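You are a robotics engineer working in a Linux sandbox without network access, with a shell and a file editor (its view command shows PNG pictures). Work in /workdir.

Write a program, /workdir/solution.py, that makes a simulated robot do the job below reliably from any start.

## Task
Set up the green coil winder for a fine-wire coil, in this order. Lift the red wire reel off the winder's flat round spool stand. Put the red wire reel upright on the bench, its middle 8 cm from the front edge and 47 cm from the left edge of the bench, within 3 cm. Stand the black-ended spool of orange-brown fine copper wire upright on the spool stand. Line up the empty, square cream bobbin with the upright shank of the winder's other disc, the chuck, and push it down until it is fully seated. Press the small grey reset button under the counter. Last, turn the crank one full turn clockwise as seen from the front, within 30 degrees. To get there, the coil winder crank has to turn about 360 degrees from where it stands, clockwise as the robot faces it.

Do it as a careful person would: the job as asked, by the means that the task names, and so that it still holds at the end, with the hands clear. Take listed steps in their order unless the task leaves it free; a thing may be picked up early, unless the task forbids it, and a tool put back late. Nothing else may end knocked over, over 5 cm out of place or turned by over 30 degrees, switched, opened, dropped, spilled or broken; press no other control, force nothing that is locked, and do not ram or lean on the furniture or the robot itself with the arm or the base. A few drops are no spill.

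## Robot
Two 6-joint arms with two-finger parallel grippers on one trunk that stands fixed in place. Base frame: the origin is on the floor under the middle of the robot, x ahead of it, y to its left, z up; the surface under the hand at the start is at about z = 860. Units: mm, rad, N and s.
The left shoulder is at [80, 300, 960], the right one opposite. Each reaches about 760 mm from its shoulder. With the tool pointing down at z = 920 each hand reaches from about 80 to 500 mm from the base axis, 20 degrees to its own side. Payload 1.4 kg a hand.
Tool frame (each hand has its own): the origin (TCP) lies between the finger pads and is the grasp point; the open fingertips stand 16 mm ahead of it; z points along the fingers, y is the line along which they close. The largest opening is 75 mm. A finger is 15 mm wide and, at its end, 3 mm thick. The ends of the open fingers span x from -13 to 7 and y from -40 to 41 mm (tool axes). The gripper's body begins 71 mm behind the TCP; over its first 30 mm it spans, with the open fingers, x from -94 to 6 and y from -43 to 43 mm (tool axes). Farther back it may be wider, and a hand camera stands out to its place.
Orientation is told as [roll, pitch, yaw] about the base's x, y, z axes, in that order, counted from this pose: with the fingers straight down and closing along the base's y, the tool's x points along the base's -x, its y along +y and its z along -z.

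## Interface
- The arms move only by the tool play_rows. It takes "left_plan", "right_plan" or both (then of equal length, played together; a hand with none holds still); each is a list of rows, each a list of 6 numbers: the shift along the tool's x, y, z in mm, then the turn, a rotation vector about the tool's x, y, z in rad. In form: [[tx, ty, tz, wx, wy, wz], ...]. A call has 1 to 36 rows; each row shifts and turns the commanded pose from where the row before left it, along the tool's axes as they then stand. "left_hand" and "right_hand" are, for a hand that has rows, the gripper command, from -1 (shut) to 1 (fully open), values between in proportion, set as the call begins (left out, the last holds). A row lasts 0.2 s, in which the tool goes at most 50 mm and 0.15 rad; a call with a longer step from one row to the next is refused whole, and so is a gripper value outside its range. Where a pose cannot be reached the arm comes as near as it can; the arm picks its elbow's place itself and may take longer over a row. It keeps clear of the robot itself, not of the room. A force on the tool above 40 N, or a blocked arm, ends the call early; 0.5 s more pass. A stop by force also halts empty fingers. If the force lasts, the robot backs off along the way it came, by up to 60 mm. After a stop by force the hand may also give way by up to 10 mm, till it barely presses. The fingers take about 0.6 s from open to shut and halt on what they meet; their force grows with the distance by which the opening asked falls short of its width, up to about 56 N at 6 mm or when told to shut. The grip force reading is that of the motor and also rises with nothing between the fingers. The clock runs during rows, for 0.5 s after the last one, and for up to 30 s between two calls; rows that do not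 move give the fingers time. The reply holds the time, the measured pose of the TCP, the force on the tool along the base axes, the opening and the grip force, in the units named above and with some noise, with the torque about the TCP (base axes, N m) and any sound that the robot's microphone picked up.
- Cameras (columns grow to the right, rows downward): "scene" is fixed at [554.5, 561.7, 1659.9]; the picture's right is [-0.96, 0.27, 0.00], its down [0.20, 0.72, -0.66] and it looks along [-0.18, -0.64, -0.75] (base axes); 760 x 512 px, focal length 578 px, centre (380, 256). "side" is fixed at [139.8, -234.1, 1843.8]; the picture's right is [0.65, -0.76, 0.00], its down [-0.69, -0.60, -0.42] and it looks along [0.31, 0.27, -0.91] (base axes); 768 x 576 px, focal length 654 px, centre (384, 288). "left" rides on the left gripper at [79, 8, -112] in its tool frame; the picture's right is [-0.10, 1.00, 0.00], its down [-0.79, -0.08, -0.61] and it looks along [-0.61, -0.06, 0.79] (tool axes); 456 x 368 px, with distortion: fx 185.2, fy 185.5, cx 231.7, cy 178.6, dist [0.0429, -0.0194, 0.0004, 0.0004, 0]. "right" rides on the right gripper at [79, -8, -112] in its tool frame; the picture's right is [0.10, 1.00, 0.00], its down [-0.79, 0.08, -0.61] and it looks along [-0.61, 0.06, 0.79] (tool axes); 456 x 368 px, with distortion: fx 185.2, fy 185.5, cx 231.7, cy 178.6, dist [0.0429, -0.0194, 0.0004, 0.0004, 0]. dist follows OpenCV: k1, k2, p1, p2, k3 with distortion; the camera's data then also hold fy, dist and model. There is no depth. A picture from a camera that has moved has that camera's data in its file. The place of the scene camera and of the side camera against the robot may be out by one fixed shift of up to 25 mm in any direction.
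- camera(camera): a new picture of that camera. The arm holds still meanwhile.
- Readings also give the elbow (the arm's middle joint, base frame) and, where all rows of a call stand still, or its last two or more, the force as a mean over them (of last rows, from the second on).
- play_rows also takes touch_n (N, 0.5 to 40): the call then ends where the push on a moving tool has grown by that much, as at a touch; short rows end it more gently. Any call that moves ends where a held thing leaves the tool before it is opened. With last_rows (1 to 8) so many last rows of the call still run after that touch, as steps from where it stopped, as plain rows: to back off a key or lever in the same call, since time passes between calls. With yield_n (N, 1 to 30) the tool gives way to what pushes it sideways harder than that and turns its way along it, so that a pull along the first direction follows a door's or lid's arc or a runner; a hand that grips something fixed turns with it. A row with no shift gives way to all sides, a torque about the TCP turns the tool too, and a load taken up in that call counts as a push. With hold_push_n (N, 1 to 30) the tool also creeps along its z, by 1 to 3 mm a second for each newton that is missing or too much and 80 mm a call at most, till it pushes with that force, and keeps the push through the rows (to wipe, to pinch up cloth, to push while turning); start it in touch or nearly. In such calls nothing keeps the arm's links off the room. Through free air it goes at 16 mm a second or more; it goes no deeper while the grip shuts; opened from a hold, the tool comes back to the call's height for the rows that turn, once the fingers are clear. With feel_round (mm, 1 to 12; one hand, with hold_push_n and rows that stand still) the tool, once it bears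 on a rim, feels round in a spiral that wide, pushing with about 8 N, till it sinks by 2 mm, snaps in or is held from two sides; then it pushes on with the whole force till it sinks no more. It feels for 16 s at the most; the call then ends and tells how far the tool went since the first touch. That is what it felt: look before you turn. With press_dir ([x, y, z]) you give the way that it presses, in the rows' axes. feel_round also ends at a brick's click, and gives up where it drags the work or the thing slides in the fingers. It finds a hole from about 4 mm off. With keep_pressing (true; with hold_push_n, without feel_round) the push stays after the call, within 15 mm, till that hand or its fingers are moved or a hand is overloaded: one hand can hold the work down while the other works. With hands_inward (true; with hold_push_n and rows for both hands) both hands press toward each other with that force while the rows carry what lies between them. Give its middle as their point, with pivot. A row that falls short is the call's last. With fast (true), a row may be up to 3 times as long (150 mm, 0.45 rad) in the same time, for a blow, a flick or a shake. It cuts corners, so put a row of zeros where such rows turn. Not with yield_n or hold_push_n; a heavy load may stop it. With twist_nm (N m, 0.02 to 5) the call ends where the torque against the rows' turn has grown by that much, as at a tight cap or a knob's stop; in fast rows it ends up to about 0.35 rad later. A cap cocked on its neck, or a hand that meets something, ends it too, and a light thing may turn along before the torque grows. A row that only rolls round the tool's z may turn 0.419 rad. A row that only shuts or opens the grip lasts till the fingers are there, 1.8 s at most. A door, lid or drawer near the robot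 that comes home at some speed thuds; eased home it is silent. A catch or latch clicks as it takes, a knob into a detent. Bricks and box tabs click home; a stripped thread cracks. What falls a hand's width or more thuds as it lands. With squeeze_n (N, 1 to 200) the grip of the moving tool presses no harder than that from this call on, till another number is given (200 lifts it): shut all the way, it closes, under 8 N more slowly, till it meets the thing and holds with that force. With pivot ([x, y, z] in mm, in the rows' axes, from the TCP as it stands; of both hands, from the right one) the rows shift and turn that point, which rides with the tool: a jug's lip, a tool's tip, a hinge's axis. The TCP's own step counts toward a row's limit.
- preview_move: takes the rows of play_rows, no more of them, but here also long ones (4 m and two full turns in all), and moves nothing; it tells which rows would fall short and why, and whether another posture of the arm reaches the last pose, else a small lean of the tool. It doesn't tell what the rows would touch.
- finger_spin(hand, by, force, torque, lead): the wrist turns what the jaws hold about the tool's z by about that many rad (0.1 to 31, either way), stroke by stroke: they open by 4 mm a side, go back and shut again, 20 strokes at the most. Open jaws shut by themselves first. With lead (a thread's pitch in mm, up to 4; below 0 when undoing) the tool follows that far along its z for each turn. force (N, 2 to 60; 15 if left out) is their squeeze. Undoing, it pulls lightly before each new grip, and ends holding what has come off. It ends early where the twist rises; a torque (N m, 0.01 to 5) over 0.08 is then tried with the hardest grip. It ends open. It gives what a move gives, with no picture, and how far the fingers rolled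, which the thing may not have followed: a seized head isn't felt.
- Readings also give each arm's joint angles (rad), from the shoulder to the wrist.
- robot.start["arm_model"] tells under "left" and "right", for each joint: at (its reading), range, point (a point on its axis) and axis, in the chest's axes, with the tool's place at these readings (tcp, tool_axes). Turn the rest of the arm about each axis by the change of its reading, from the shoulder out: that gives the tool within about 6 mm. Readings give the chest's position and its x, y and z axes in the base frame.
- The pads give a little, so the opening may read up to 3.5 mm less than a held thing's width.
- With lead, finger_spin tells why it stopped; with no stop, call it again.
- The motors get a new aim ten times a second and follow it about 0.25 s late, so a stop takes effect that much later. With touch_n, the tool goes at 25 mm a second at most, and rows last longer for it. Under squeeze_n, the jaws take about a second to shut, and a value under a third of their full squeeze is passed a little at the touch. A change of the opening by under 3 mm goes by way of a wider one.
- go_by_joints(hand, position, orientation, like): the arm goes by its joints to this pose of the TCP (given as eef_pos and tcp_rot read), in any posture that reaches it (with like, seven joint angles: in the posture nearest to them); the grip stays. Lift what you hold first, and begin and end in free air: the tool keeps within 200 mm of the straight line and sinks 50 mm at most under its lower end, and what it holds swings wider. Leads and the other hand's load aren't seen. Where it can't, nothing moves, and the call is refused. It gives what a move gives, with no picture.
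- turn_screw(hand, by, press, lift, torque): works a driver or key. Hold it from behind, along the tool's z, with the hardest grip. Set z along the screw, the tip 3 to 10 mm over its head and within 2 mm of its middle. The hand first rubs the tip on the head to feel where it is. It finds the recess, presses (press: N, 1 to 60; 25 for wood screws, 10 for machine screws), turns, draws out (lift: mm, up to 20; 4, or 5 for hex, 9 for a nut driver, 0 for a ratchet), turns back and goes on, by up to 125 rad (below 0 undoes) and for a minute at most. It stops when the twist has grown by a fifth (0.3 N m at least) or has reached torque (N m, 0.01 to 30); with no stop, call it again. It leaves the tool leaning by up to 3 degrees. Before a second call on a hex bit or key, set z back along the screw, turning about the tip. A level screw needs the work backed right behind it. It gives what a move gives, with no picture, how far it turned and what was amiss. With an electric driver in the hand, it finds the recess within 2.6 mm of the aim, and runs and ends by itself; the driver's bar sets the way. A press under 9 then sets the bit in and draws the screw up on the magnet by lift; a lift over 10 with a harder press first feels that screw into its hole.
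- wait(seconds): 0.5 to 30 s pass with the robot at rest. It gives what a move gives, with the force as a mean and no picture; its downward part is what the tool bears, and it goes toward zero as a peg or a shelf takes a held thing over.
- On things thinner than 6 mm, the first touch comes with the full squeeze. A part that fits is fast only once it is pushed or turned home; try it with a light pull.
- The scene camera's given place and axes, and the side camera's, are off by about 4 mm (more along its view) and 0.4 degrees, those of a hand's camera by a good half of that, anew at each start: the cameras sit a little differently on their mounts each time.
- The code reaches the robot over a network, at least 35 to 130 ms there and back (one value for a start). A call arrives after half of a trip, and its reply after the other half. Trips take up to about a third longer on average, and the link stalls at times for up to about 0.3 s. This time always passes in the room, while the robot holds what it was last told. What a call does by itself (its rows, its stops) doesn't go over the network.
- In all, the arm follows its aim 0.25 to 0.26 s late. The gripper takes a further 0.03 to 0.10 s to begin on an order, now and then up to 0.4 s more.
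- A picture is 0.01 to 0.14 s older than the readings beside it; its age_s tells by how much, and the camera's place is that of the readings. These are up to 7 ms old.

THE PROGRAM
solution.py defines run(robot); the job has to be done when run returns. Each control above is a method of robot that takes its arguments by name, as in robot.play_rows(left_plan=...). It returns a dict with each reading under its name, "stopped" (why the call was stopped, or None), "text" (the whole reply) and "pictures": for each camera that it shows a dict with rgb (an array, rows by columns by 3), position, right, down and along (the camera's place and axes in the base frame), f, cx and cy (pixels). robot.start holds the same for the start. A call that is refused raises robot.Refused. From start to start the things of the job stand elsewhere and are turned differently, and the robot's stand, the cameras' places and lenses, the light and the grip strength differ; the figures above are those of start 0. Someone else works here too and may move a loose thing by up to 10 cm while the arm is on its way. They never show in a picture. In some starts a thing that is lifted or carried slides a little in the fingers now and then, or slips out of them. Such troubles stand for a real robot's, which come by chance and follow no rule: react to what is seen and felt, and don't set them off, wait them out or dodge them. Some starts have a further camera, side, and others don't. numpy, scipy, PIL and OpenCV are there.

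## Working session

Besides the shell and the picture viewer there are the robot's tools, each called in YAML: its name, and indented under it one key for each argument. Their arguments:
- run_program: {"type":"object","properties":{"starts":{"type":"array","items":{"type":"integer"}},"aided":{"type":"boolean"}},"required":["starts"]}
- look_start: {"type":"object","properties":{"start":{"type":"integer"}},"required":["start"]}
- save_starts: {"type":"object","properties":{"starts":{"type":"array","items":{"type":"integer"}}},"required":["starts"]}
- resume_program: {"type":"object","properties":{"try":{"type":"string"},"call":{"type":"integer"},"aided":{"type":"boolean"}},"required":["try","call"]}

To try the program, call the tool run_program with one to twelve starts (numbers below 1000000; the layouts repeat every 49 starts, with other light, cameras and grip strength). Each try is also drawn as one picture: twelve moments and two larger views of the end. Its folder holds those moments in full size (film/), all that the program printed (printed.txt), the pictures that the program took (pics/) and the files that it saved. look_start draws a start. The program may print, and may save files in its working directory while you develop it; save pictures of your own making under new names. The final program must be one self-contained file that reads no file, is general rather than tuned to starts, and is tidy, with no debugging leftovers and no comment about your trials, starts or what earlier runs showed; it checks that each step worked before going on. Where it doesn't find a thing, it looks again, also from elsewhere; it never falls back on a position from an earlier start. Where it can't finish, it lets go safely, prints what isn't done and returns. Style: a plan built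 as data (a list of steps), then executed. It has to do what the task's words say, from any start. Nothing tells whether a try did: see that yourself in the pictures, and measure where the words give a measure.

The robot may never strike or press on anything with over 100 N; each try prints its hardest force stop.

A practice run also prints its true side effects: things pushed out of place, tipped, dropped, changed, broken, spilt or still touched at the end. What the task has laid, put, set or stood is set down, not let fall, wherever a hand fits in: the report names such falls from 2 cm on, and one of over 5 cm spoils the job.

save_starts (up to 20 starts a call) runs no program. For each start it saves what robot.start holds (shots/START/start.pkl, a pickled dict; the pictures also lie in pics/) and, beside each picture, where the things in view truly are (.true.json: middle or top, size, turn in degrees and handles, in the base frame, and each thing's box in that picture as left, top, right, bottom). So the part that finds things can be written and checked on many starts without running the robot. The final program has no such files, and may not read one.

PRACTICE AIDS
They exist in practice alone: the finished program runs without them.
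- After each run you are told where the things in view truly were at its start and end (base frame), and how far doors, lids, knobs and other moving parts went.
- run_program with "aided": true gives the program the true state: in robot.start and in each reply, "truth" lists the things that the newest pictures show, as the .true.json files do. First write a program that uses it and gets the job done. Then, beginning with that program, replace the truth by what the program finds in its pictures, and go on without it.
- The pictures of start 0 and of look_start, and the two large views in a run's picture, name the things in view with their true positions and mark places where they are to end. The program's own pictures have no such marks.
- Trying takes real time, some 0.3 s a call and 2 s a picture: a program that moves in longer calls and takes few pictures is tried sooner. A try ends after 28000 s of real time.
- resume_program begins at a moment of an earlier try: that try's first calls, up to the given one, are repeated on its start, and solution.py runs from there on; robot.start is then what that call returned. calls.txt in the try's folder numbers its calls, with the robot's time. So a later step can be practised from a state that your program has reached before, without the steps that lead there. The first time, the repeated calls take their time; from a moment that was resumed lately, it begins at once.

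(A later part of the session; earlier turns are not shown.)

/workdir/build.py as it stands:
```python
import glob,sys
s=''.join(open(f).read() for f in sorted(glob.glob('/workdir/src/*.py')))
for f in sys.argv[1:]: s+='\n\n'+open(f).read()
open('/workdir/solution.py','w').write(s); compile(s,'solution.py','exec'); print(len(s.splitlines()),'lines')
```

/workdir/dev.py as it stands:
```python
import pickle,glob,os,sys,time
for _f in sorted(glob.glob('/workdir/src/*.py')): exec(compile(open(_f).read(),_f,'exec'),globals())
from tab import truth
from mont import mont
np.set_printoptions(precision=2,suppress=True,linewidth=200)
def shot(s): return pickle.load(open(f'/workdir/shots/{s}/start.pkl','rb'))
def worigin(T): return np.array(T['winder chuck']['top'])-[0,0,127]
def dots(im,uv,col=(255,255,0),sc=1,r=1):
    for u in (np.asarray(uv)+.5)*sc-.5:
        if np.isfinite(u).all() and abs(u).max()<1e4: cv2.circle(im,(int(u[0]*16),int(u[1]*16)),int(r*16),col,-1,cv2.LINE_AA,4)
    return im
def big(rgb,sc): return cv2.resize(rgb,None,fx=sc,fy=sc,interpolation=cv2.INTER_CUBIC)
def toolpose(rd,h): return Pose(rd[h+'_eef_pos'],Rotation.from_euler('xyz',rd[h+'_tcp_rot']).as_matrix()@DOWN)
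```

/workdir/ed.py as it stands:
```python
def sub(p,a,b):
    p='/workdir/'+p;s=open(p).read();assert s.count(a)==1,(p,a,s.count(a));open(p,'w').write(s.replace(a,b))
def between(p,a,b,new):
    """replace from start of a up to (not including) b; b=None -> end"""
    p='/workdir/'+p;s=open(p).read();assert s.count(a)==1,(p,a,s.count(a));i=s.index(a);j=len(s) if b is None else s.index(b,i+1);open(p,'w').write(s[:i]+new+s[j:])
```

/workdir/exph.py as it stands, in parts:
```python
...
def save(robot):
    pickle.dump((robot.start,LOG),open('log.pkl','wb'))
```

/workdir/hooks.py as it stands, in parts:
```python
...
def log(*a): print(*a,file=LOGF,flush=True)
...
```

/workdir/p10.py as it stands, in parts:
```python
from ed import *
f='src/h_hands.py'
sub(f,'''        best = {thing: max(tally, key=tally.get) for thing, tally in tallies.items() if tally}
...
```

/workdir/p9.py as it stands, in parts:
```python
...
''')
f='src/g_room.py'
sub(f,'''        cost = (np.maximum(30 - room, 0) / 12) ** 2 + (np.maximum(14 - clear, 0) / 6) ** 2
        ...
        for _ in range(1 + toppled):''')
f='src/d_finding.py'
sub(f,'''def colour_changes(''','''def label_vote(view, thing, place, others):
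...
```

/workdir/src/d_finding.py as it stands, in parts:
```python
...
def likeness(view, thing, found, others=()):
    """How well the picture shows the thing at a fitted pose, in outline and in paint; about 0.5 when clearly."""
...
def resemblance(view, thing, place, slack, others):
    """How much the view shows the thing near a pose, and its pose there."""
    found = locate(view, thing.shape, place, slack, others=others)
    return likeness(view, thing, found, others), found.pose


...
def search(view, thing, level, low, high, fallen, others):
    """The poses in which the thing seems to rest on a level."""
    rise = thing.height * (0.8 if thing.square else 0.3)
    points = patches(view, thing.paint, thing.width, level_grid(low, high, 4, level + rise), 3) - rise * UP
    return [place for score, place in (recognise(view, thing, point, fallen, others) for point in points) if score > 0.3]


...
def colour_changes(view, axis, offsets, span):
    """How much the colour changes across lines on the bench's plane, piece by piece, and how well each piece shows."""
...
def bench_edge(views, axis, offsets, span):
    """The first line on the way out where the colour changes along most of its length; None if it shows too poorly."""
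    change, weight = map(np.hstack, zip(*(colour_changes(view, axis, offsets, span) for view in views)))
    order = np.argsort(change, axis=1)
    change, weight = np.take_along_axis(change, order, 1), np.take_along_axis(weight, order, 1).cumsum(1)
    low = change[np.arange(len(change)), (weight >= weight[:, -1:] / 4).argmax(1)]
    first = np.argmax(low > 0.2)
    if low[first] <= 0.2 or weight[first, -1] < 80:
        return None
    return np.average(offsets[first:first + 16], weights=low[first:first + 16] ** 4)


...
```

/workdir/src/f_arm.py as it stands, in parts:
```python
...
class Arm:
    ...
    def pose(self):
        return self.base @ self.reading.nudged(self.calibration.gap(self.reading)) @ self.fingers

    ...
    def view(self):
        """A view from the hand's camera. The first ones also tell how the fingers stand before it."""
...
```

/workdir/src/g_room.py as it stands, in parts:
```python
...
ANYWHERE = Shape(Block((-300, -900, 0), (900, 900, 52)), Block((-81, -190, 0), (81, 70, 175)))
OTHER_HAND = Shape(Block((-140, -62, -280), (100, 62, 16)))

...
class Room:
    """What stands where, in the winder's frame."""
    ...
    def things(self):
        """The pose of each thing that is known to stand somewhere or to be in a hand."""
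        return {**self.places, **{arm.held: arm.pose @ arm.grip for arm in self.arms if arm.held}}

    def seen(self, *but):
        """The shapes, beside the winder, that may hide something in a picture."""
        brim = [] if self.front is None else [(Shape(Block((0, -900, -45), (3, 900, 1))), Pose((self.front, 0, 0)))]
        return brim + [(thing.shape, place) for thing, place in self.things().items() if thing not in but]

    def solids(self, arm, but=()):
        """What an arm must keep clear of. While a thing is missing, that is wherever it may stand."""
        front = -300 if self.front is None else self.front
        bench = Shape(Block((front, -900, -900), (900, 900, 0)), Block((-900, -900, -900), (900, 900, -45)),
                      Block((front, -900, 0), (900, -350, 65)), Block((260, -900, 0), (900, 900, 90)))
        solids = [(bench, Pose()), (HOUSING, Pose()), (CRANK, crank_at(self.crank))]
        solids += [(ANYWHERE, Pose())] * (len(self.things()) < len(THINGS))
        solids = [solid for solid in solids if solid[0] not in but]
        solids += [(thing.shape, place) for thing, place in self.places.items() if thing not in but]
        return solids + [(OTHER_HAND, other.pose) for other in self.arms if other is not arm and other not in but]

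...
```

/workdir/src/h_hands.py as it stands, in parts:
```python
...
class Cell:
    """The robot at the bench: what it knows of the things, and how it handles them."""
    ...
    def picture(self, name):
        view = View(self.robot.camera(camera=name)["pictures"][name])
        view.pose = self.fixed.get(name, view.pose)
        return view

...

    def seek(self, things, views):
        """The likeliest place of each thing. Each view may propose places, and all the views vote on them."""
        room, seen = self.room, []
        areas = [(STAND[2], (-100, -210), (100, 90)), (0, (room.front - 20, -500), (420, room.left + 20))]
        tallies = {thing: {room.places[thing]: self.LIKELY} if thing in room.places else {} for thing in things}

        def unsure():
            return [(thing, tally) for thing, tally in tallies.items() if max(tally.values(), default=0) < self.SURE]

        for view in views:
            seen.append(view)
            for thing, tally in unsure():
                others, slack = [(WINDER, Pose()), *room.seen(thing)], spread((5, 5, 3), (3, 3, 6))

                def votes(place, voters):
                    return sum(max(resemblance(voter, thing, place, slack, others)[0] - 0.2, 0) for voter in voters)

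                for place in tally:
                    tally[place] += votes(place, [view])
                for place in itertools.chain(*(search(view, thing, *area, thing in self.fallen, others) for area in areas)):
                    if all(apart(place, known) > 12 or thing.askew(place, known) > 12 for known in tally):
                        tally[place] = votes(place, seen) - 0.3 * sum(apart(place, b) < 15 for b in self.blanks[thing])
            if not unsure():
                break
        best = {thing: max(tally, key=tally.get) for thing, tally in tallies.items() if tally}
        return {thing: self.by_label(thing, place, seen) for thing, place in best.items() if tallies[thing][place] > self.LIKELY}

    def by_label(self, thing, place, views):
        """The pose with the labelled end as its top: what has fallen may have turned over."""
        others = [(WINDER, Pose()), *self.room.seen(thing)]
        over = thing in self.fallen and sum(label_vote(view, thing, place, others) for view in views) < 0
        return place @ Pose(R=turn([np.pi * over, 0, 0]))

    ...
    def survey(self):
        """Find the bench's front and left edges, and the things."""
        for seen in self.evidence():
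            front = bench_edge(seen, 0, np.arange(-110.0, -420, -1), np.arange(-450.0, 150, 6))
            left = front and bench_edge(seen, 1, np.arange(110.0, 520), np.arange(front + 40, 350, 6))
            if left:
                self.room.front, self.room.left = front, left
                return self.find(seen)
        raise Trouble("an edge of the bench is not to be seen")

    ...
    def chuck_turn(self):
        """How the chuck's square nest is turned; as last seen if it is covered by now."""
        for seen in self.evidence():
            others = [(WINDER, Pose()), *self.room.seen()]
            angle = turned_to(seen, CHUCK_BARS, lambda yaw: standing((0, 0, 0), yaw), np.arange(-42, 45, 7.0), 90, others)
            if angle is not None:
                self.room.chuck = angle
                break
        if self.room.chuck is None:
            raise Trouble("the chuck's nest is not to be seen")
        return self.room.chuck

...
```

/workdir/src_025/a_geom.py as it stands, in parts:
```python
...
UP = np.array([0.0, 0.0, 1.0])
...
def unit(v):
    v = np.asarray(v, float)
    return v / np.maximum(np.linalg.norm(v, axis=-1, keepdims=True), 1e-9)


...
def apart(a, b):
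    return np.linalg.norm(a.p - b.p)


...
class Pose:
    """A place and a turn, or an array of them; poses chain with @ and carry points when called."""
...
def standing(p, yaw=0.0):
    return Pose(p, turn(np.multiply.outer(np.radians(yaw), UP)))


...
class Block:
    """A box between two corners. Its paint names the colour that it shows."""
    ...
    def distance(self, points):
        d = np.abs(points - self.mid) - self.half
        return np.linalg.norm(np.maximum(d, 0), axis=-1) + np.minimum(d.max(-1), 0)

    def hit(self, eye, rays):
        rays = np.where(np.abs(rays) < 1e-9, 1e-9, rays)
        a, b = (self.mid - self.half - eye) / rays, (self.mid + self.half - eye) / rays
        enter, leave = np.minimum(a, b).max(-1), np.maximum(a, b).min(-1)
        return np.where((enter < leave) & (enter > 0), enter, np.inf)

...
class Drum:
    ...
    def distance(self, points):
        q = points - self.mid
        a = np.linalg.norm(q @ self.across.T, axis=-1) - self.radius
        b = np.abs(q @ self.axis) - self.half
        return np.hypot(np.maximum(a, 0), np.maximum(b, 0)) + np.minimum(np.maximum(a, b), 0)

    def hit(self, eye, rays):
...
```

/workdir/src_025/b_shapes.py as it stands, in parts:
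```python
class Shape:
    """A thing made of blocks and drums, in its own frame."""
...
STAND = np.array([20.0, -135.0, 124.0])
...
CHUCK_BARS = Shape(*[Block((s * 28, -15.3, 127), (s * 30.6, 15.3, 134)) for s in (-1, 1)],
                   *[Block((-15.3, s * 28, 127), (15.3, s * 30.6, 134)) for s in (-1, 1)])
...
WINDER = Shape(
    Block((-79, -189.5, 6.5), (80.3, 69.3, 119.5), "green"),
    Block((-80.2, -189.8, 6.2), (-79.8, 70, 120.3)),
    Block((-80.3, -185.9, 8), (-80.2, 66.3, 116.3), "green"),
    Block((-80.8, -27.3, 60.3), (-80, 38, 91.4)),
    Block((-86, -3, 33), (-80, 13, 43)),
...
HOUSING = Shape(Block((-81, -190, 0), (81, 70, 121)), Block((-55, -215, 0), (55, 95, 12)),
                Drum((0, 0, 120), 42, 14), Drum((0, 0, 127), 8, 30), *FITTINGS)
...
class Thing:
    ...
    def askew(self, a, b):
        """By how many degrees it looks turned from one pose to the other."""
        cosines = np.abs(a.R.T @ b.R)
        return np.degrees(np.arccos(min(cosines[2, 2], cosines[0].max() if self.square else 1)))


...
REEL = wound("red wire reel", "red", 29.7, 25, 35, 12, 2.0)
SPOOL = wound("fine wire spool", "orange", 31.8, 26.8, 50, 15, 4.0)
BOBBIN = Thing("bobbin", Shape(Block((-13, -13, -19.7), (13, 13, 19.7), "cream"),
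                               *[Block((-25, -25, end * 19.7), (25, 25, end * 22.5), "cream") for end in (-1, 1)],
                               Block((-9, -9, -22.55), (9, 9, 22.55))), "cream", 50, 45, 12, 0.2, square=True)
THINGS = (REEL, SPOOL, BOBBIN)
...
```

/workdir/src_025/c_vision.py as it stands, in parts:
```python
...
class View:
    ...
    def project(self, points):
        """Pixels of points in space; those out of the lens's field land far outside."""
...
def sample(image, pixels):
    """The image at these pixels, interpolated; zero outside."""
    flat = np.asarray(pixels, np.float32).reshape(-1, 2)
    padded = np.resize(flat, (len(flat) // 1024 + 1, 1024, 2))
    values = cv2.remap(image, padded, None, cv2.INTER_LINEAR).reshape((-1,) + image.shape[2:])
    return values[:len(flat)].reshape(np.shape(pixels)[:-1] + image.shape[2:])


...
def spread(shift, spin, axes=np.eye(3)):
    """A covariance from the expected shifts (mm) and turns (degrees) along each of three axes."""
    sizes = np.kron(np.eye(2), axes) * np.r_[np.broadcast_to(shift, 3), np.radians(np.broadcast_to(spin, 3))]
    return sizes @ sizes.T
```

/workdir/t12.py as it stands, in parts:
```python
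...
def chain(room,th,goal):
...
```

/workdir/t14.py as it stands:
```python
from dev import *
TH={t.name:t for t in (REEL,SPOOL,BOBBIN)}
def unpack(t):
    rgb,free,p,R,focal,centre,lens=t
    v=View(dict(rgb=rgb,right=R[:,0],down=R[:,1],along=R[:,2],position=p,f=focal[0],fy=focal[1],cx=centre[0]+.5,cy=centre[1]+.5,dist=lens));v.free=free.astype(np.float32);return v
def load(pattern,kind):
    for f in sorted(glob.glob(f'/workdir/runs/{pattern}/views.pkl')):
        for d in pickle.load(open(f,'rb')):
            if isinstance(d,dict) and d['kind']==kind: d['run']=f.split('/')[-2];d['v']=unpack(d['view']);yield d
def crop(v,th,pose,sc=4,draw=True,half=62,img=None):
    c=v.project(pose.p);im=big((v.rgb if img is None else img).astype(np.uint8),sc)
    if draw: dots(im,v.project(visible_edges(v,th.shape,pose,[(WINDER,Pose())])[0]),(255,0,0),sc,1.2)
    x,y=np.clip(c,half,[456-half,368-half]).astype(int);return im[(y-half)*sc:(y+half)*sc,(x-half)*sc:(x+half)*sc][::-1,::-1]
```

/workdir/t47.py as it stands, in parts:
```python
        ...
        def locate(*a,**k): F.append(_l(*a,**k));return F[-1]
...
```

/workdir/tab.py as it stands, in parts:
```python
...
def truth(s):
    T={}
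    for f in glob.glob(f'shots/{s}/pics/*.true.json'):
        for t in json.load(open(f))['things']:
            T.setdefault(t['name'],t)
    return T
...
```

```bash
cd /workdir && cat > t48.py <<'E'
from t14 import *
from PIL import Image
ds=list(load(sys.argv[1],'survey'));ims=[]
span=np.arange(-170,350,6.)
for d in ds:
    v=d['v'];im=v.rgb.astype(np.uint8).copy()
    for y,c in((float(sys.argv[2]),(255,0,0)),(220,(0,0,255))): dots(im,v.project(np.c_[span[::2],y+0*span[::2],0*span[::2]]),c,1,1)
    if im.shape[1]==456: im=im[::-1,::-1]
    ims.append(cv2.resize(im,(int(im.shape[1]*460/im.shape[0]),460)))
rows=[np.hstack(ims[:2]),np.hstack(ims[2:4])];w=max(r.shape[1] for r in rows)
Image.fromarray(np.vstack([np.pad(r,((0,0),(0,w-r.shape[1]),(0,0))) for r in rows])).save('v/e.png')
E
python t48.py 026_start129 121.7; grep -h CHUCK runs/02[1-6]*/log.txt | awk '$4<5 && $2!="None"{printf "%s ", $2}'; echo; grep -c "does not go down" runs/02[1-6]*/log.txt | grep -v ":0"
```

```text
-0.2 -0.4 -0.3 -0.3 -1.0 -0.1 -0.0 -0.0 1.1 0.5 0.1 0.1 -0.7 -0.6 -0.6 -0.5 -1.1 -1.0 -1.0 -0.9 0.2 0.5 -0.1 0.2 0.3 -0.9 -0.1 -0.0 0.4 0.3 -14.4 0.4 1.4 1.5 -0.2 -0.3 -0.3 0.1 -3.9 1.9 -1.3 0.2 0.2 -0.3 -0.2 -0.1 0.5 -0.3 
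runs/021_start77/log.txt:1
runs/026_start123/log.txt:1
runs/026_start127/log.txt:1
```

View /workdir/v/e.png

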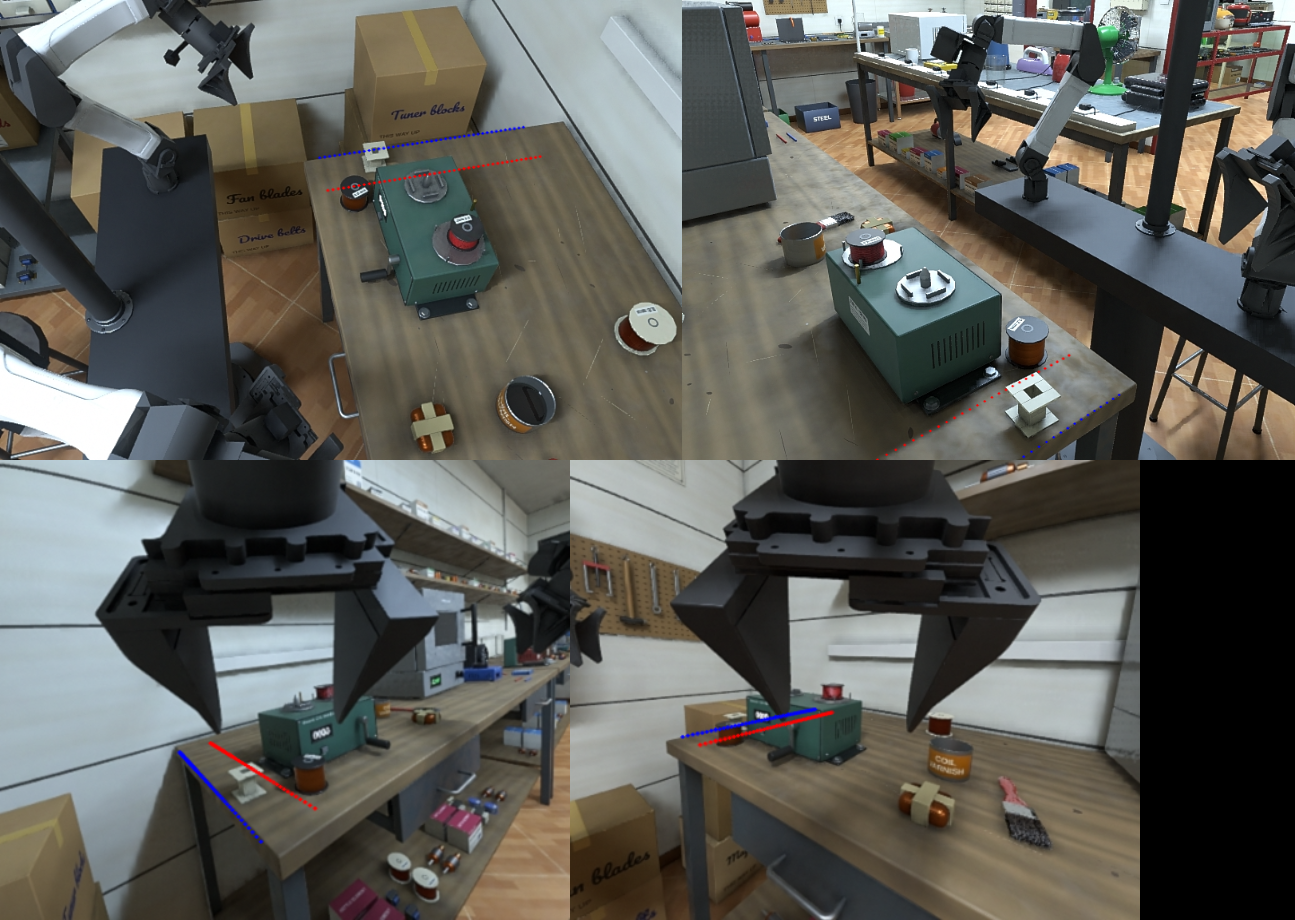

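```bash
cd /workdir && cat > t49.py <<'E'
from t14 import *
import collections
SETS=collections.defaultdict(list)
for d in load('02[1-9]*','survey'): SETS[d['run']].append(d['v'])
def profile(views,axis,offsets,span):
    change, weight = map(np.hstack, zip(*(colour_changes(view, axis, offsets, span) for view in views)))
    order = np.argsort(change, axis=1)
    change, weight = np.take_along_axis(change, order, 1), np.take_along_axis(weight, order, 1).cumsum(1)
    return change[np.arange(len(change)), (weight >= weight[:, -1:] / 4).argmax(1)],weight[:,-1]
if __name__=='__main__':
  for r,vs in SETS.items():
    line=f'{r[:3]}/{r[9:]:4s}{len(vs)}'
    for ax,off,span,true in((0,np.arange(-110.0,-420,-1),np.arange(-450.0,150,6),-210),(1,np.arange(110.0,520),np.arange(-170,350,6.),220)):
        low,w=profile(vs,ax,off,span);k=np.argmin(abs(off-true))
        line+=f' | before {low[:k-18].max():.2f}@{off[low[:k-18].argmax()]:.0f} true {low[k-8:k+8].max():.2f} w{w[k]:.0f} after {low[k+18:].max():.2f}'
    print(line)
E
python t49.py
```

```text
021/3   12 | before 0.10@-147 true 0.33 w1446 after 0.13 | before 0.15@127 true 0.90 w171 after 0.04
021/68  4 | before 0.10@-151 true 0.35 w612 after 0.94 | before 0.05@124 true 0.63 w378 after 0.09
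021/77  4 | before 0.09@-148 true 0.44 w386 after 0.17 | before 0.07@136 true 0.47 w321 after 0.13
021/79  4 | before 0.10@-143 true 0.36 w313 after 0.55 | before 0.06@183 true 0.37 w125 after 0.17
021/85  4 | before 0.10@-135 true 0.35 w375 after 0.53 | before 0.05@121 true 0.92 w284 after 0.14
021/88  4 | before 0.09@-140 true 0.34 w479 after 0.15 | before 0.06@126 true 0.70 w286 after 0.08
023/100 4 | before 0.10@-147 true 0.35 w491 after 0.29 | before 0.15@122 true 0.45 w342 after 0.11
023/102 4 | before 0.09@-145 true 0.48 w663 after 0.42 | before 0.06@118 true 0.44 w446 after 0.09
023/104 4 | before 0.11@-136 true 0.33 w394 after 0.19 | before 0.06@119 true 1.06 w198 after 0.72
023/105 4 | before 0.10@-139 true 0.41 w511 after 0.14 | before 0.11@121 true 0.56 w206 after 0.29
023/106 4 | before 0.12@-148 true 0.35 w436 after 0.17 | before 0.06@122 true 0.49 w308 after 0.60
023/108 4 | before 0.10@-151 true 0.33 w431 after 0.20 | before 0.05@125 true 0.58 w181 after 0.07
023/110 4 | before 0.09@-138 true 0.32 w628 after 0.42 | before 0.06@119 true 0.66 w396 after 0.19
023/111 4 | before 0.09@-140 true 0.35 w556 after 0.32 | before 0.04@125 true 0.58 w501 after 0.23
023/3   5 | before 0.11@-147 true 0.41 w686 after 0.13 | before 0.10@123 true 0.35 w122 after 0.49
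023/85  4 | before 0.10@-137 true 0.33 w376 after 0.49 | before 0.06@121 true 0.92 w281 after 0.14
024/112 4 | before 0.11@-148 true 0.36 w496 after 0.18 | before 0.08@120 true 0.41 w223 after 0.08
024/113 4 | before 0.10@-144 true 0.37 w559 after 0.49 | before 0.09@119 true 0.66 w355 after 0.08
024/114 4 | before 0.10@-143 true 0.38 w651 after 0.18 | before 0.05@127 true 0.53 w383 after 0.11
024/115 4 | before 0.09@-118 true 0.34 w509 after 0.24 | before 0.11@130 true 0.63 w312 after 0.19
025/112 4 | before 0.11@-148 true 0.35 w495 after 0.18 | before 0.08@120 true 0.40 w223 after 0.08
025/113 4 | before 0.10@-145 true 0.37 w560 after 0.49 | before 0.09@120 true 0.66 w355 after 0.08
025/116 4 | before 0.10@-139 true 0.39 w590 after 0.18 | before 0.10@119 true 0.65 w385 after 0.10
025/118 4 | before 0.09@-145 true 0.40 w563 after 0.24 | before 0.05@125 true 0.44 w325 after 0.08
026/119 4 | before 0.10@-134 true 0.35 w445 after 0.13 | before 0.05@124 true 0.52 w391 after 0.18
026/120 4 | before 0.10@-138 true 0.45 w553 after 0.15 | before 0.06@129 true 0.58 w328 after 0.05
026/122 4 | before 0.10@-118 true 0.42 w559 after 1.41 | before 0.06@133 true 0.59 w383 after 0.26
026/123 4 | before 0.11@-142 true 0.40 w439 after 0.12 | before 0.08@127 true 0.61 w289 after 0.10
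026/125 4 | before 0.10@-140 true 0.36 w434 after 0.14 | before 0.10@131 true 0.95 w293 after 0.43
026/127 4 | before 0.10@-141 true 0.40 w546 after 0.15 | before 0.06@123 true 0.46 w302 after 0.06
026/129 4 | before 0.11@-131 true 0.45 w488 after 0.18 | before 0.20@119 true 0.44 w257 after 0.17
026/131 4 | before 0.09@-145 true 0.40 w608 after 0.11 | before 0.05@127 true 0.48 w507 after 0.20
026/132 4 | before 0.10@-137 true 0.30 w471 after 0.24 | before 0.05@131 true 0.68 w350 after 0.18
026/133 4 | before 0.10@-138 true 0.36 w596 after 0.50 | before 0.05@120 true 0.54 w355 after 0.06
026/135 4 | before 0.10@-147 true 0.45 w539 after 0.42 | before 0.04@127 true 0.41 w221 after 0.04
026/136 4 | before 0.09@-138 true 0.40 w614 after 0.19 | before 0.06@119 true 0.61 w366 after 0.06
```

```bash
cd /workdir && cat > t50.py <<'E'
from t49 import *
def cc(view, axis, offsets, span, near, cap):
    grid = np.zeros((len(offsets), len(span), 3))
    grid[..., axis], grid[..., 1 - axis] = offsets[:, None], span
    pixels = view.project(grid)
    seen = (sample(view.free, pixels) > 0.99) & (HOUSING.hit(view.pose.p, unit(grid - view.pose.p))[1] < 0)&(HOUSING.distance(grid)>near)
    colour = np.log(sample(view.soft, pixels) + 10)
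    colour += 2 * (colour - colour.mean(2, keepdims=True))
    change = np.linalg.norm(cv2.filter2D(colour, -1, np.sign(np.arange(-8.0, 9))[:, None] / 8), axis=2)
    area = np.abs(np.linalg.det(np.stack(np.gradient(pixels, axis=(0, 1)), -1)))
    return cv2.dilate(change, np.ones((5, 1))), cv2.erode(seen.astype(np.uint8), np.ones((17, 1))) * np.minimum(area, cap)
def prof(views,axis,offsets,span,near,cap,q):
    change, weight = map(np.hstack, zip(*(cc(view, axis, offsets, span,near,cap) for view in views)))
    order = np.argsort(change, axis=1)
    change, weight = np.take_along_axis(change, order, 1), np.take_along_axis(weight, order, 1).cumsum(1)
    return change[np.arange(len(change)), (weight >= weight[:, -1:] *q).argmax(1)],weight[:,-1]
for noside in (0,1):
 for near,cap,q in((0,6,.25),(40,6,.25),(60,6,.25),(80,6,.25),(60,3,.25),(0,2,.25),(60,2,.25),(60,6,.18)):
  R=[]
  for r,vs in SETS.items():
    vs=[v for v in vs[:5] if not(noside and v.rgb.shape[1]==768)];row=[]
    for ax,off,span,true in((0,np.arange(-110.0,-260,-1),np.arange(-450.0,150,6),-210),(1,np.arange(110.0,260),np.arange(-170,350,6.),220)):
        low,w=prof(vs,ax,off,span,near,cap,q);k=np.argmin(abs(off-true));row+=[low[:k-18].max(),low[k-8:k+8].max(),w[k]]
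    R.append(row)
  R=np.sort(R,0);print(noside,near,cap,q,'front false',R[-3:,0],'true',R[:3,1],'| left false',R[-3:,3],'true',R[:3,4],'w',R[:3,5].round())
E
python t50.py
```

```text
0 0 6 0.25 front false [0.11 0.11 0.12] true [0.27 0.3  0.32] | left false [0.13 0.15 0.2 ] true [0.35 0.37 0.4 ] w [ 57. 122. 125.]
0 40 6 0.25 front false [0.12 0.12 0.13] true [0.27 0.3  0.32] | left false [0.1  0.11 0.2 ] true [0.35 0.37 0.4 ] w [ 57. 122. 125.]
0 60 6 0.25 front false [0.13 0.14 0.14] true [0.27 0.3  0.32] | left false [0.11 0.12 0.14] true [0.35 0.37 0.4 ] w [ 57. 122. 125.]
0 80 6 0.25 front false [0.15 0.16 0.16] true [0.27 0.3  0.32] | left false [0.06 0.06 0.07] true [0.35 0.37 0.4 ] w [ 57. 122. 125.]
0 60 3 0.25 front false [0.13 0.14 0.14] true [0.26 0.3  0.32] | left false [0.08 0.09 0.1 ] true [0.35 0.37 0.39] w [ 44. 108. 125.]
0 0 2 0.25 front false [0.11 0.11 0.12] true [0.25 0.3  0.31] | left false [0.11 0.11 0.15] true [0.34 0.37 0.39] w [ 34.  91. 117.]
0 60 2 0.25 front false [0.13 0.13 0.15] true [0.25 0.3  0.31] | left false [0.07 0.08 0.08] true [0.34 0.37 0.39] w [ 34.  91. 117.]
0 60 6 0.18 front false [0.12 0.12 0.13] true [0.23 0.23 0.24] | left false [0.06 0.06 0.06] true [0.31 0.31 0.35] w [ 57. 122. 125.]
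1 0 6 0.25 front false [0.11 0.11 0.11] true [0.21 0.27 0.3 ] | left false [0.11 0.11 0.23] true [0.31 0.36 0.37] w [14. 47. 79.]
1 40 6 0.25 front false [0.13 0.13 0.16] true [0.21 0.27 0.3 ] | left false [0.07 0.08 0.26] true [0.31 0.36 0.37] w [14. 47. 79.]
1 60 6 0.25 front false [0.14 0.14 0.14] true [0.21 0.27 0.3 ] | left false [0.07 0.07 0.64] true [0.31 0.36 0.37] w [14. 47. 79.]
1 80 6 0.25 front false [0.15 0.15 0.16] true [0.21 0.27 0.3 ] | left false [0.07 0.07 1.14] true [0.31 0.36 0.37] w [14. 47. 79.]
1 60 3 0.25 front false [0.14 0.14 0.14] true [0.21 0.27 0.3 ] | left false [0.07 0.07 0.65] true [0.3  0.36 0.37] w [14. 47. 78.]
1 0 2 0.25 front false [0.11 0.11 0.11] true [0.21 0.28 0.29] | left false [0.11 0.12 0.15] true [0.3  0.36 0.37] w [14. 47. 71.]
1 60 2 0.25 front false [0.14 0.14 0.14] true [0.21 0.28 0.29] | left false [0.07 0.08 0.65] true [0.3  0.36 0.37] w [14. 47. 71.]
1 60 6 0.18 front false [0.12 0.13 0.13] true [0.17 0.25 0.27] | left false [0.06 0.06 0.51] true [0.28 0.29 0.34] w [14. 47. 79.]
```

```bash
cd /workdir && sed -i 's/for near,cap,q in(.*):/for near,cap,q in((0,6,.25),(0,3,.25),(0,2,.25),(0,1.3,.25)):/; s/np.arange(110.0,260)/np.arange(140.0,260)/' t50.py && python t50.py
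```

```text
0 0 6 0.25 front false [0.11 0.11 0.12] true [0.27 0.3  0.32] | left false [0.06 0.06 0.06] true [0.35 0.37 0.4 ] w [ 57. 122. 125.]
0 0 3 0.25 front false [0.11 0.11 0.12] true [0.26 0.3  0.32] | left false [0.05 0.05 0.06] true [0.35 0.37 0.39] w [ 44. 108. 125.]
0 0 2 0.25 front false [0.11 0.11 0.12] true [0.25 0.3  0.31] | left false [0.05 0.05 0.06] true [0.34 0.37 0.39] w [ 34.  91. 117.]
0 0 1.3 0.25 front false [0.11 0.11 0.11] true [0.26 0.3  0.31] | left false [0.05 0.05 0.06] true [0.32 0.37 0.39] w [27. 76. 91.]
1 0 6 0.25 front false [0.11 0.11 0.11] true [0.21 0.27 0.3 ] | left false [0.07 0.07 0.11] true [0.31 0.36 0.37] w [14. 47. 79.]
1 0 3 0.25 front false [0.11 0.11 0.11] true [0.21 0.27 0.3 ] | left false [0.07 0.07 0.11] true [0.3  0.36 0.37] w [14. 47. 78.]
1 0 2 0.25 front false [0.11 0.11 0.11] true [0.21 0.28 0.29] | left false [0.06 0.07 0.11] true [0.3  0.36 0.37] w [14. 47. 71.]
1 0 1.3 0.25 front false [0.11 0.11 0.11] true [0.21 0.29 0.3 ] | left false [0.06 0.07 0.1 ] true [0.3  0.35 0.36] w [14. 46. 63.]
```

```bash
cd /workdir && cat > /tmp/e.py <<'E'
from ed import *
sub('src/h_hands.py','np.arange(110.0, 520)','np.arange(140.0, 520)')
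sub('src/d_finding.py','''    first = np.argmax(low > 0.2)
    if low[first] <= 0.2 or''','''    first = np.argmax(low > 0.18)
    if low[first] <= 0.18 or''')
E
python /tmp/e.py
cat > t51.py <<'E'
from t49 import *
for ns in(0,1):
  out=[]
  for r,vs in SETS.items():
    vs=[v for v in vs[:5] if not(ns and v.rgb.shape[1]==768)]
    f=bench_edge(vs, 0, np.arange(-110.0, -420, -1), np.arange(-450.0, 150, 6));l=f and bench_edge(vs, 1, np.arange(140.0, 520), np.arange(f + 40, 350, 6))
    out.append(f'{f and round(f+210)}/{l and round(l-220)}')
  print(*out)
E
python t51.py
cat > t52.py <<'E'
from t14 import *
R=[]
for d in load('02[3-6]*','track'):
    if d['name']!='bobbin': continue
    v=d['v'];th=BOBBIN;place=Pose(d['p'],d['R']);others=[(WINDER,Pose())]+[(TH[n].shape,Pose(p,R_)) for n,p,R_ in d['places'] if n!='bobbin']
    t=[t for t in d['truth'] or [] if t['name']=='coil bobbin']
    f=locate(v,th.shape,place,d['slack'],place.p+UP*9,others)
    err=np.linalg.norm(f.pose.p-(np.array(t[0]['centre'])-d['O'])) if t else -1
    R.append((f.support,likeness(v,th,f,others),f.count,err,d['held'],d['run'],d['pic']))
print(len(R))
for key in(0,1):
    print('good, lowest');[print('  %.2f %.2f %d %.0f'%r[:4],*r[4:]) for r in sorted([r for r in R if 0<=r[3]<9],key=lambda r:r[key])[:9]]
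print('bad');[print('  %.2f %.2f %d %.0f'%r[:4],*r[4:]) for r in R if not 0<=r[3]<9]
E
python t52.py
```

```text
0/None -2/-1 -3/-3 -4/-1 -2/1 0/-2 -2/-2 0/0 -2/-1 0/-2 0/-3 -2/-1 -2/-1 -2/0 -2/-1 -1/0 -3/-2 -4/-1 -2/-2 0/-1 -3/-2 -4/-1 -3/0 -2/0 -1/1 -2/-1 0/-1 0/-2 0/-1 -5/-2 0/-2 -5/1 -3/-1 -3/-2 -2/-2 -1/-1
1/None -3/-2 -3/-4 -4/-1 -2/0 1/-3 -5/-3 -3/0 -3/-2 -3/1 -2/-3 -6/0 -2/0 -1/-2 0/-1 -1/0 -7/-2 -4/0 -5/-2 0/-1 -6/-2 -4/0 -5/1 -1/0 -2/-1 -1/-2 -2/-1 -1/-2 -2/0 -5/-3 -1/-3 -4/-3 -2/-1 -2/-2 -4/-2 0/-2
252
good, lowest
  0.27 0.00 50 8 True 023_start105 31
  0.33 0.00 75 4 True 023_start100 30
  0.36 0.00 65 7 False 023_start3 64
  0.37 0.00 71 9 True 024_start115 48
  0.39 0.00 92 7 False 023_start108 29
  0.40 0.00 85 8 True 023_start3 66
  0.41 0.17 71 8 False 023_start105 38
  0.44 0.00 43 8 False 023_start85 33
  0.44 0.00 93 5 True 023_start108 31
good, lowest
  0.33 0.00 75 4 True 023_start100 30
  0.44 0.00 83 9 True 023_start100 31
  0.59 0.00 103 5 True 023_start100 32
  0.47 0.00 57 8 True 023_start100 33
  0.59 0.00 116 3 False 023_start102 30
  0.57 0.00 105 6 True 023_start102 31
  0.49 0.00 81 7 True 023_start102 32
  0.50 0.00 86 7 True 023_start102 34
  0.45 0.00 56 7 True 023_start102 35
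bad
  0.47 0.18 81 22 False 023_start100 28
  0.25 0.00 52 27 False 023_start100 29
  0.52 0.00 46 15 False 023_start100 34
  0.37 0.00 54 22 False 023_start102 29
  0.51 0.00 85 11 True 023_start102 33
  0.50 0.00 43 17 False 023_start102 36
  0.23 0.00 57 28 False 023_start104 29
  0.46 0.00 76 10 True 023_start104 30
  0.62 0.00 108 11 True 023_start104 32
  0.52 0.00 45 14 False 023_start104 34
  0.52 0.00 76 12 False 023_start105 28
  0.41 0.00 76 10 True 023_start105 32
  0.37 0.00 71 19 True 023_start105 33
  0.35 0.23 68 18 True 023_start105 34
  0.33 0.22 63 18 True 023_start105 35
  0.34 0.21 66 19 True 023_start105 36
  0.46 0.32 74 19 False 023_start105 37
  0.34 0.00 68 12 True 023_start105 41
  0.40 0.12 61 23 False 023_start106 28
  0.31 0.05 71 17 False 023_start106 29
  0.18 0.00 50 18 True 023_start106 30
  0.43 0.19 74 18 False 023_start108 28
  0.47 0.12 31 15 True 023_start108 32
  0.44 0.00 39 23 False 023_start108 33
  0.41 0.00 75 13 False 023_start110 32
  0.42 0.00 90 13 True 023_start110 34
  0.36 0.00 65 18 True 023_start110 35
  0.41 0.00 65 14 True 023_start110 36
  0.34 0.00 63 11 False 023_start3 57
  0.41 0.00 74 9 True 023_start3 59
  0.22 0.00 53 17 False 023_start3 65
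  0.43 0.00 91 10 True 023_start3 67
  0.21 0.00 3 25 True 023_start3 68
  0.35 0.13 29 32 False 023_start3 69
  0.36 0.00 78 10 False 023_start85 28
  0.25 0.00 58 24 True 023_start85 30
  0.37 0.00 85 12 True 023_start85 31
  0.43 0.00 52 12 True 023_start85 32
  0.25 0.00 40 1250 False 024_start112 61
  0.18 0.00 41 76 False 024_start115 38
  0.73 0.38 141 24 True 024_start115 58
  0.75 0.26 140 22 True 024_start115 61
  0.28 0.00 56 66 False 025_start116 37
  0.27 0.00 39 -1 False 025_start116 52
  0.17 0.00 35 -1 False 025_start116 62
  0.24 0.00 16 -1 False 025_start116 90
  0.15 0.00 32 54 False 026_start123 45
  0.70 0.24 122 9 True 026_start127 33
  0.45 0.00 76 166 False 026_start135 62
  0.19 0.00 41 170 False 026_start135 63
  0.32 0.00 59 169 False 026_start135 65
  0.32 0.00 49 182 False 026_start135 66
  0.28 0.00 57 170 False 026_start135 68
  0.28 0.00 59 171 False 026_start135 76
  0.21 0.00 40 163 False 026_start135 77
  0.49 0.00 77 165 False 026_start135 79
  0.22 0.00 41 164 False 026_start135 80
  0.45 0.00 64 167 False 026_start135 82
  0.25 0.00 50 171 False 026_start135 94
  0.22 0.00 41 164 False 026_start135 95
  0.26 0.00 50 171 False 026_start135 97
  0.17 0.01 42 175 False 026_start135 98
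  0.27 0.00 50 170 False 026_start135 100
```

```bash
cd /workdir && sed -i "s/02\[3-6\]/02[4-6]/; s/^print('bad').*//" t52.py && python t52.py | head -11
cat > t53.py <<'E'
from t14 import *
from PIL import Image
ims=[]
for d in load('026*','track'):
    if d['name']!='bobbin' or not d['held'] or d['p'][2]>160 or d['p'][2]<140: continue
    v=d['v'];th=BOBBIN;place=Pose(d['p'],d['R']);line=d['run'][9:]
    t=[t for t in d['truth'] or [] if t['name']=='coil bobbin'][0];T=np.array(t['centre'])-d['O']
    for bars in(0,1):
        others=[(WINDER,Pose())]+[(TH[n].shape,Pose(p,R_)) for n,p,R_ in d['places'] if n!='bobbin']+[(CHUCK_BARS,Pose())]*bars
        for k in(1,9):
            f=locate(v,th.shape,place,k*d['slack'],place.p+UP*9,others)
            line+=f' | {f.merit:.1f} {(f.pose.p-T).round()} {np.degrees(np.arccos(f.pose.R[2,2])):.0f}'
            if '127' in d['run'] and not bars: ims.append(crop(v,th,f.pose))
    print(line)
Image.fromarray(np.hstack(ims[:2])).save('v/e.png')
E
python t53.py
```

```text
175
good, lowest
  0.37 0.00 71 9 True 024_start115 48
  0.52 0.00 90 2 True 026_start119 40
  0.53 0.00 95 2 True 026_start133 37
  0.54 0.00 108 6 True 026_start131 32
  0.55 0.00 104 9 True 026_start131 31
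  0.56 0.00 106 3 True 026_start133 36
  0.57 0.10 83 5 False 026_start127 54
  0.58 0.00 96 3 True 026_start127 38
  0.59 0.00 97 1 True 026_start131 33
119 | 4.9 [-1.  1.  1.] 0 | 5.4 [-1.  1.  1.] 0 | 5.6 [-0.  1.  1.] 0 | 6.3 [-1.  1.  1.] 0
120 | 7.2 [2. 0. 1.] 1 | 7.4 [1. 0. 1.] 1 | 7.9 [ 2. -0.  1.] 0 | 8.2 [2. 0. 1.] 0
122 | 6.6 [1. 1. 0.] 1 | 6.7 [1. 1. 0.] 1 | 7.0 [1. 1. 0.] 0 | 6.9 [1. 1. 0.] 0
123 | 8.6 [ 1.  0. -0.] 1 | 9.2 [ 0.  0. -0.] 1 | 8.6 [ 1.  0. -0.] 1 | 9.2 [ 0.  0. -0.] 1
123 | 6.8 [2. 0. 1.] 2 | 6.9 [1. 0. 1.] 2 | 7.0 [2. 0. 1.] 1 | 7.0 [2. 0. 1.] 1
125 | 6.8 [1. 1. 0.] 1 | 6.8 [1. 1. 0.] 1 | 7.6 [2. 1. 0.] 0 | 7.5 [2. 1. 0.] 1
127 | 5.7 [ 3. -0.  0.] 1 | 7.0 [ 2.  0. -2.] 14 | 7.0 [ 3. -0.  0.] 1 | 7.1 [3. 0. 0.] 1
127 | 6.2 [ 6. -1.  1.] 0 | 7.4 [ 6. -0.  1.] 0 | 7.7 [ 1. -0.  1.] 1 | 7.5 [ 1. -0.  1.] 1
131 | 5.8 [0. 0. 1.] 2 | 5.9 [0. 0. 1.] 2 | 7.3 [1. 0. 1.] 2 | 7.2 [0. 0. 1.] 2
132 | 6.7 [-0. -0.  1.] 1 | 6.9 [-1.  0.  1.] 1 | 7.7 [ 1. -0.  1.] 0 | 7.4 [0. 0. 1.] 1
133 | 5.2 [1. 1. 0.] 1 | 5.5 [ 1.  1. -1.] 15 | 6.4 [1. 1. 0.] 1 | 6.5 [2. 1. 0.] 1
135 | 6.6 [ 5. -0.  0.] 2 | 6.5 [-1.  0.  0.] 0 | 8.0 [-0.  0.  0.] 0 | 8.0 [-0.  0.  0.] 0
136 | 6.7 [0. 0. 0.] 1 | 6.5 [-0.  0.  0.] 1 | 7.9 [0. 0. 0.] 1 | 7.9 [0. 0. 0.] 1
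```

```bash
cd /workdir && cat > /tmp/e.py <<'E'
from ed import *
between('src/h_hands.py','    def seek(self, things, views):','    def by_label(','''    def prior(self, thing, place):
        """A place counts for more where the thing was noted, and for less where it was sought in vain."""
        noted = thing in self.room.places and apart(place, self.room.places[thing]) < 15
        return self.LIKELY * noted - 0.3 * sum(apart(place, blank) < 25 for blank in self.blanks[thing])

    def is_decided(self, tally):
        """Whether one place has enough votes, and clearly more than any elsewhere."""
        best = max(tally, key=tally.get, default=None)
        rival = max((votes for place, votes in tally.items() if apart(place, best) > 30), default=0)
        return tally.get(best, 0) >= max(self.SURE, rival + 0.35)

    def seek(self, things, views):
        """The likeliest place of each thing. Each view may propose places, and all the views vote on them."""
        room, seen = self.room, []
        areas = [(STAND[2], (-100, -210), (100, 90)), (0, (room.front - 20, -500), (420, room.left + 20))]
        tallies = {thing: {room.places[thing]: self.LIKELY} if thing in room.places else {} for thing in things}

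        def unsure():
            return [(thing, tally) for thing, tally in tallies.items() if not self.is_decided(tally)]

        for view in views:
            seen.append(view)
            for thing, tally in unsure():
                others, slack = [(WINDER, Pose()), *room.seen(thing)], spread((5, 5, 3), (3, 3, 6))

                def votes(place, voters):
                    return sum(max(resemblance(voter, thing, place, slack, others)[0] - 0.2, 0) for voter in voters)

                for place in tally:
                    tally[place] += votes(place, [view])
                for place in itertools.chain(*(search(view, thing, *area, thing in self.fallen, others) for area in areas)):
                    if all(apart(place, known) > 12 or thing.askew(place, known) > 12 for known in tally):
                        tally[place] = self.prior(thing, place) + votes(place, seen)
            if not unsure():
                break
        best = {thing: max(tally, key=tally.get) for thing, tally in tallies.items() if tally}
        return {thing: self.by_label(thing, place, seen) for thing, place in best.items() if tallies[thing][place] > self.LIKELY}

''')
between('src/g_room.py','    def seen(self, *but):','    def solids(','''    def seen(self, *but):
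        """The shapes, beside the winder, that may hide something in a picture."""
        shapes = [(thing.shape, place) for thing, place in self.things().items() if thing not in but]
        if self.front is not None:
            shapes.append((BENCH_BRIM, Pose((self.front, 0, 0))))
        if self.chuck is not None and CHUCK_BARS not in but:
            shapes.append((CHUCK_BARS, standing((0, 0, 0), self.chuck)))
        return shapes

''')
sub('src/g_room.py','OTHER_HAND = ','BENCH_BRIM = Shape(Block((0, -900, -45), (3, 900, 1)))\nOTHER_HAND = ')
sub('src/h_hands.py','''            others = [(WINDER, Pose()), *self.room.seen()]
            angle''','''            others = [(WINDER, Pose()), *self.room.seen(CHUCK_BARS)]
            angle''')
E
python /tmp/e.py
cat > t54.py <<'E'
from t14 import *
import collections,warnings;warnings.simplefilter('ignore')
N={'insulated wire reel':REEL,'fine copper wire spool':SPOOL,'coil bobbin':BOBBIN}
SETS=collections.defaultdict(list)
for d in load('02[3-6]*','survey'): SETS[d['run']].append(d)
ns=int(sys.argv[1])
for r,ds in SETS.items():
    vs=[d['v'] for d in ds if not(ns and d['v'].rgb.shape[1]==768)];s=int(r[9:])%49;T=truth(s);O=worigin(T)
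    line=r[9:]
    for n,th in N.items():
        c=Cell.__new__(Cell);c.room=Room([]);c.room.front,c.room.left=-210,220;c.blanks={t:[] for t in THINGS};c.fallen=set();used=[]
        def gen():
            for v in vs: used.append(1);yield v
            used.append(1)
        f=c.seek([th],gen());line+=f' {len(used)}'+('!' if len(used)>len(vs) else '')+(':%.0f'%np.linalg.norm(f[th].p-(np.array(T[n]['centre'])-O)) if f else ':none')
    print(line,end=' | ',flush=True)
E
(python t54.py 0 > o0.txt & python t54.py 1 > o1.txt; wait); cat o0.txt; echo; echo; cat o1.txt
```

```text
100 1:1 2:1 1:1 | 102 1:0 1:1 1:2 | 104 1:2 2:1 1:2 | 105 1:3 1:1 3:3 | 106 2:1 1:2 1:3 | 108 2:2 1:1 1:2 | 110 1:2 3:1 1:2 | 111 1:1 3:2 1:2 | 3 1:1 2:1 1:1 | 85 2:1 2:1 2:3 | 112 1:1 2:2 1:2 | 113 1:2 3:1 1:3 | 114 1:3 1:1 1:2 | 115 1:1 2:2 2:2 | 112 1:1 2:2 1:2 | 113 1:2 3:1 1:3 | 116 1:1 1:1 1:2 | 118 1:2 3:4 1:3 | 119 1:3 1:2 1:2 | 120 3:1 3:1 1:2 | 122 1:1 2:1 1:2 | 123 1:1 2:2 1:2 | 125 1:1 2:3 2:2 | 127 1:1 2:2 1:0 | 129 2:2 2:1 1:1 | 131 1:1 3:1 1:2 | 132 1:1 3:1 1:1 | 133 2:2 3:1 1:1 | 135 1:1 1:1 2:2 | 136 1:1 1:1 1:2 | 

100 1:1 2:1 1:1 | 102 1:0 1:1 1:2 | 104 1:2 2:1 1:2 | 105 1:3 1:1 2:3 | 106 3:1 1:2 1:3 | 108 2:2 1:1 1:2 | 110 1:2 2:1 1:2 | 111 1:1 2:2 1:2 | 3 1:1 2:1 1:1 | 85 3:1 2:1 4!:3 | 112 1:1 2:2 1:2 | 113 1:2 2:1 1:3 | 114 1:3 1:1 1:2 | 115 1:1 2:2 4!:3 | 112 1:1 2:2 1:2 | 113 1:2 2:1 1:3 | 116 1:1 1:1 1:2 | 118 1:2 2:4 1:3 | 119 1:3 1:2 1:2 | 120 2:1 2:1 1:2 | 122 1:1 2:1 1:2 | 123 1:1 2:2 1:2 | 125 1:1 2:3 2:2 | 127 1:1 2:2 1:0 | 129 2:2 2:1 1:1 | 131 1:1 2:1 1:2 | 132 1:1 2:1 1:1 | 133 3:2 2:1 1:1 | 135 1:1 1:1 2:2 | 136 1:1 1:1 1:2 | 
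```

```bash
cd /workdir; python build.py hooks.py
```

```text
1758 lines
```

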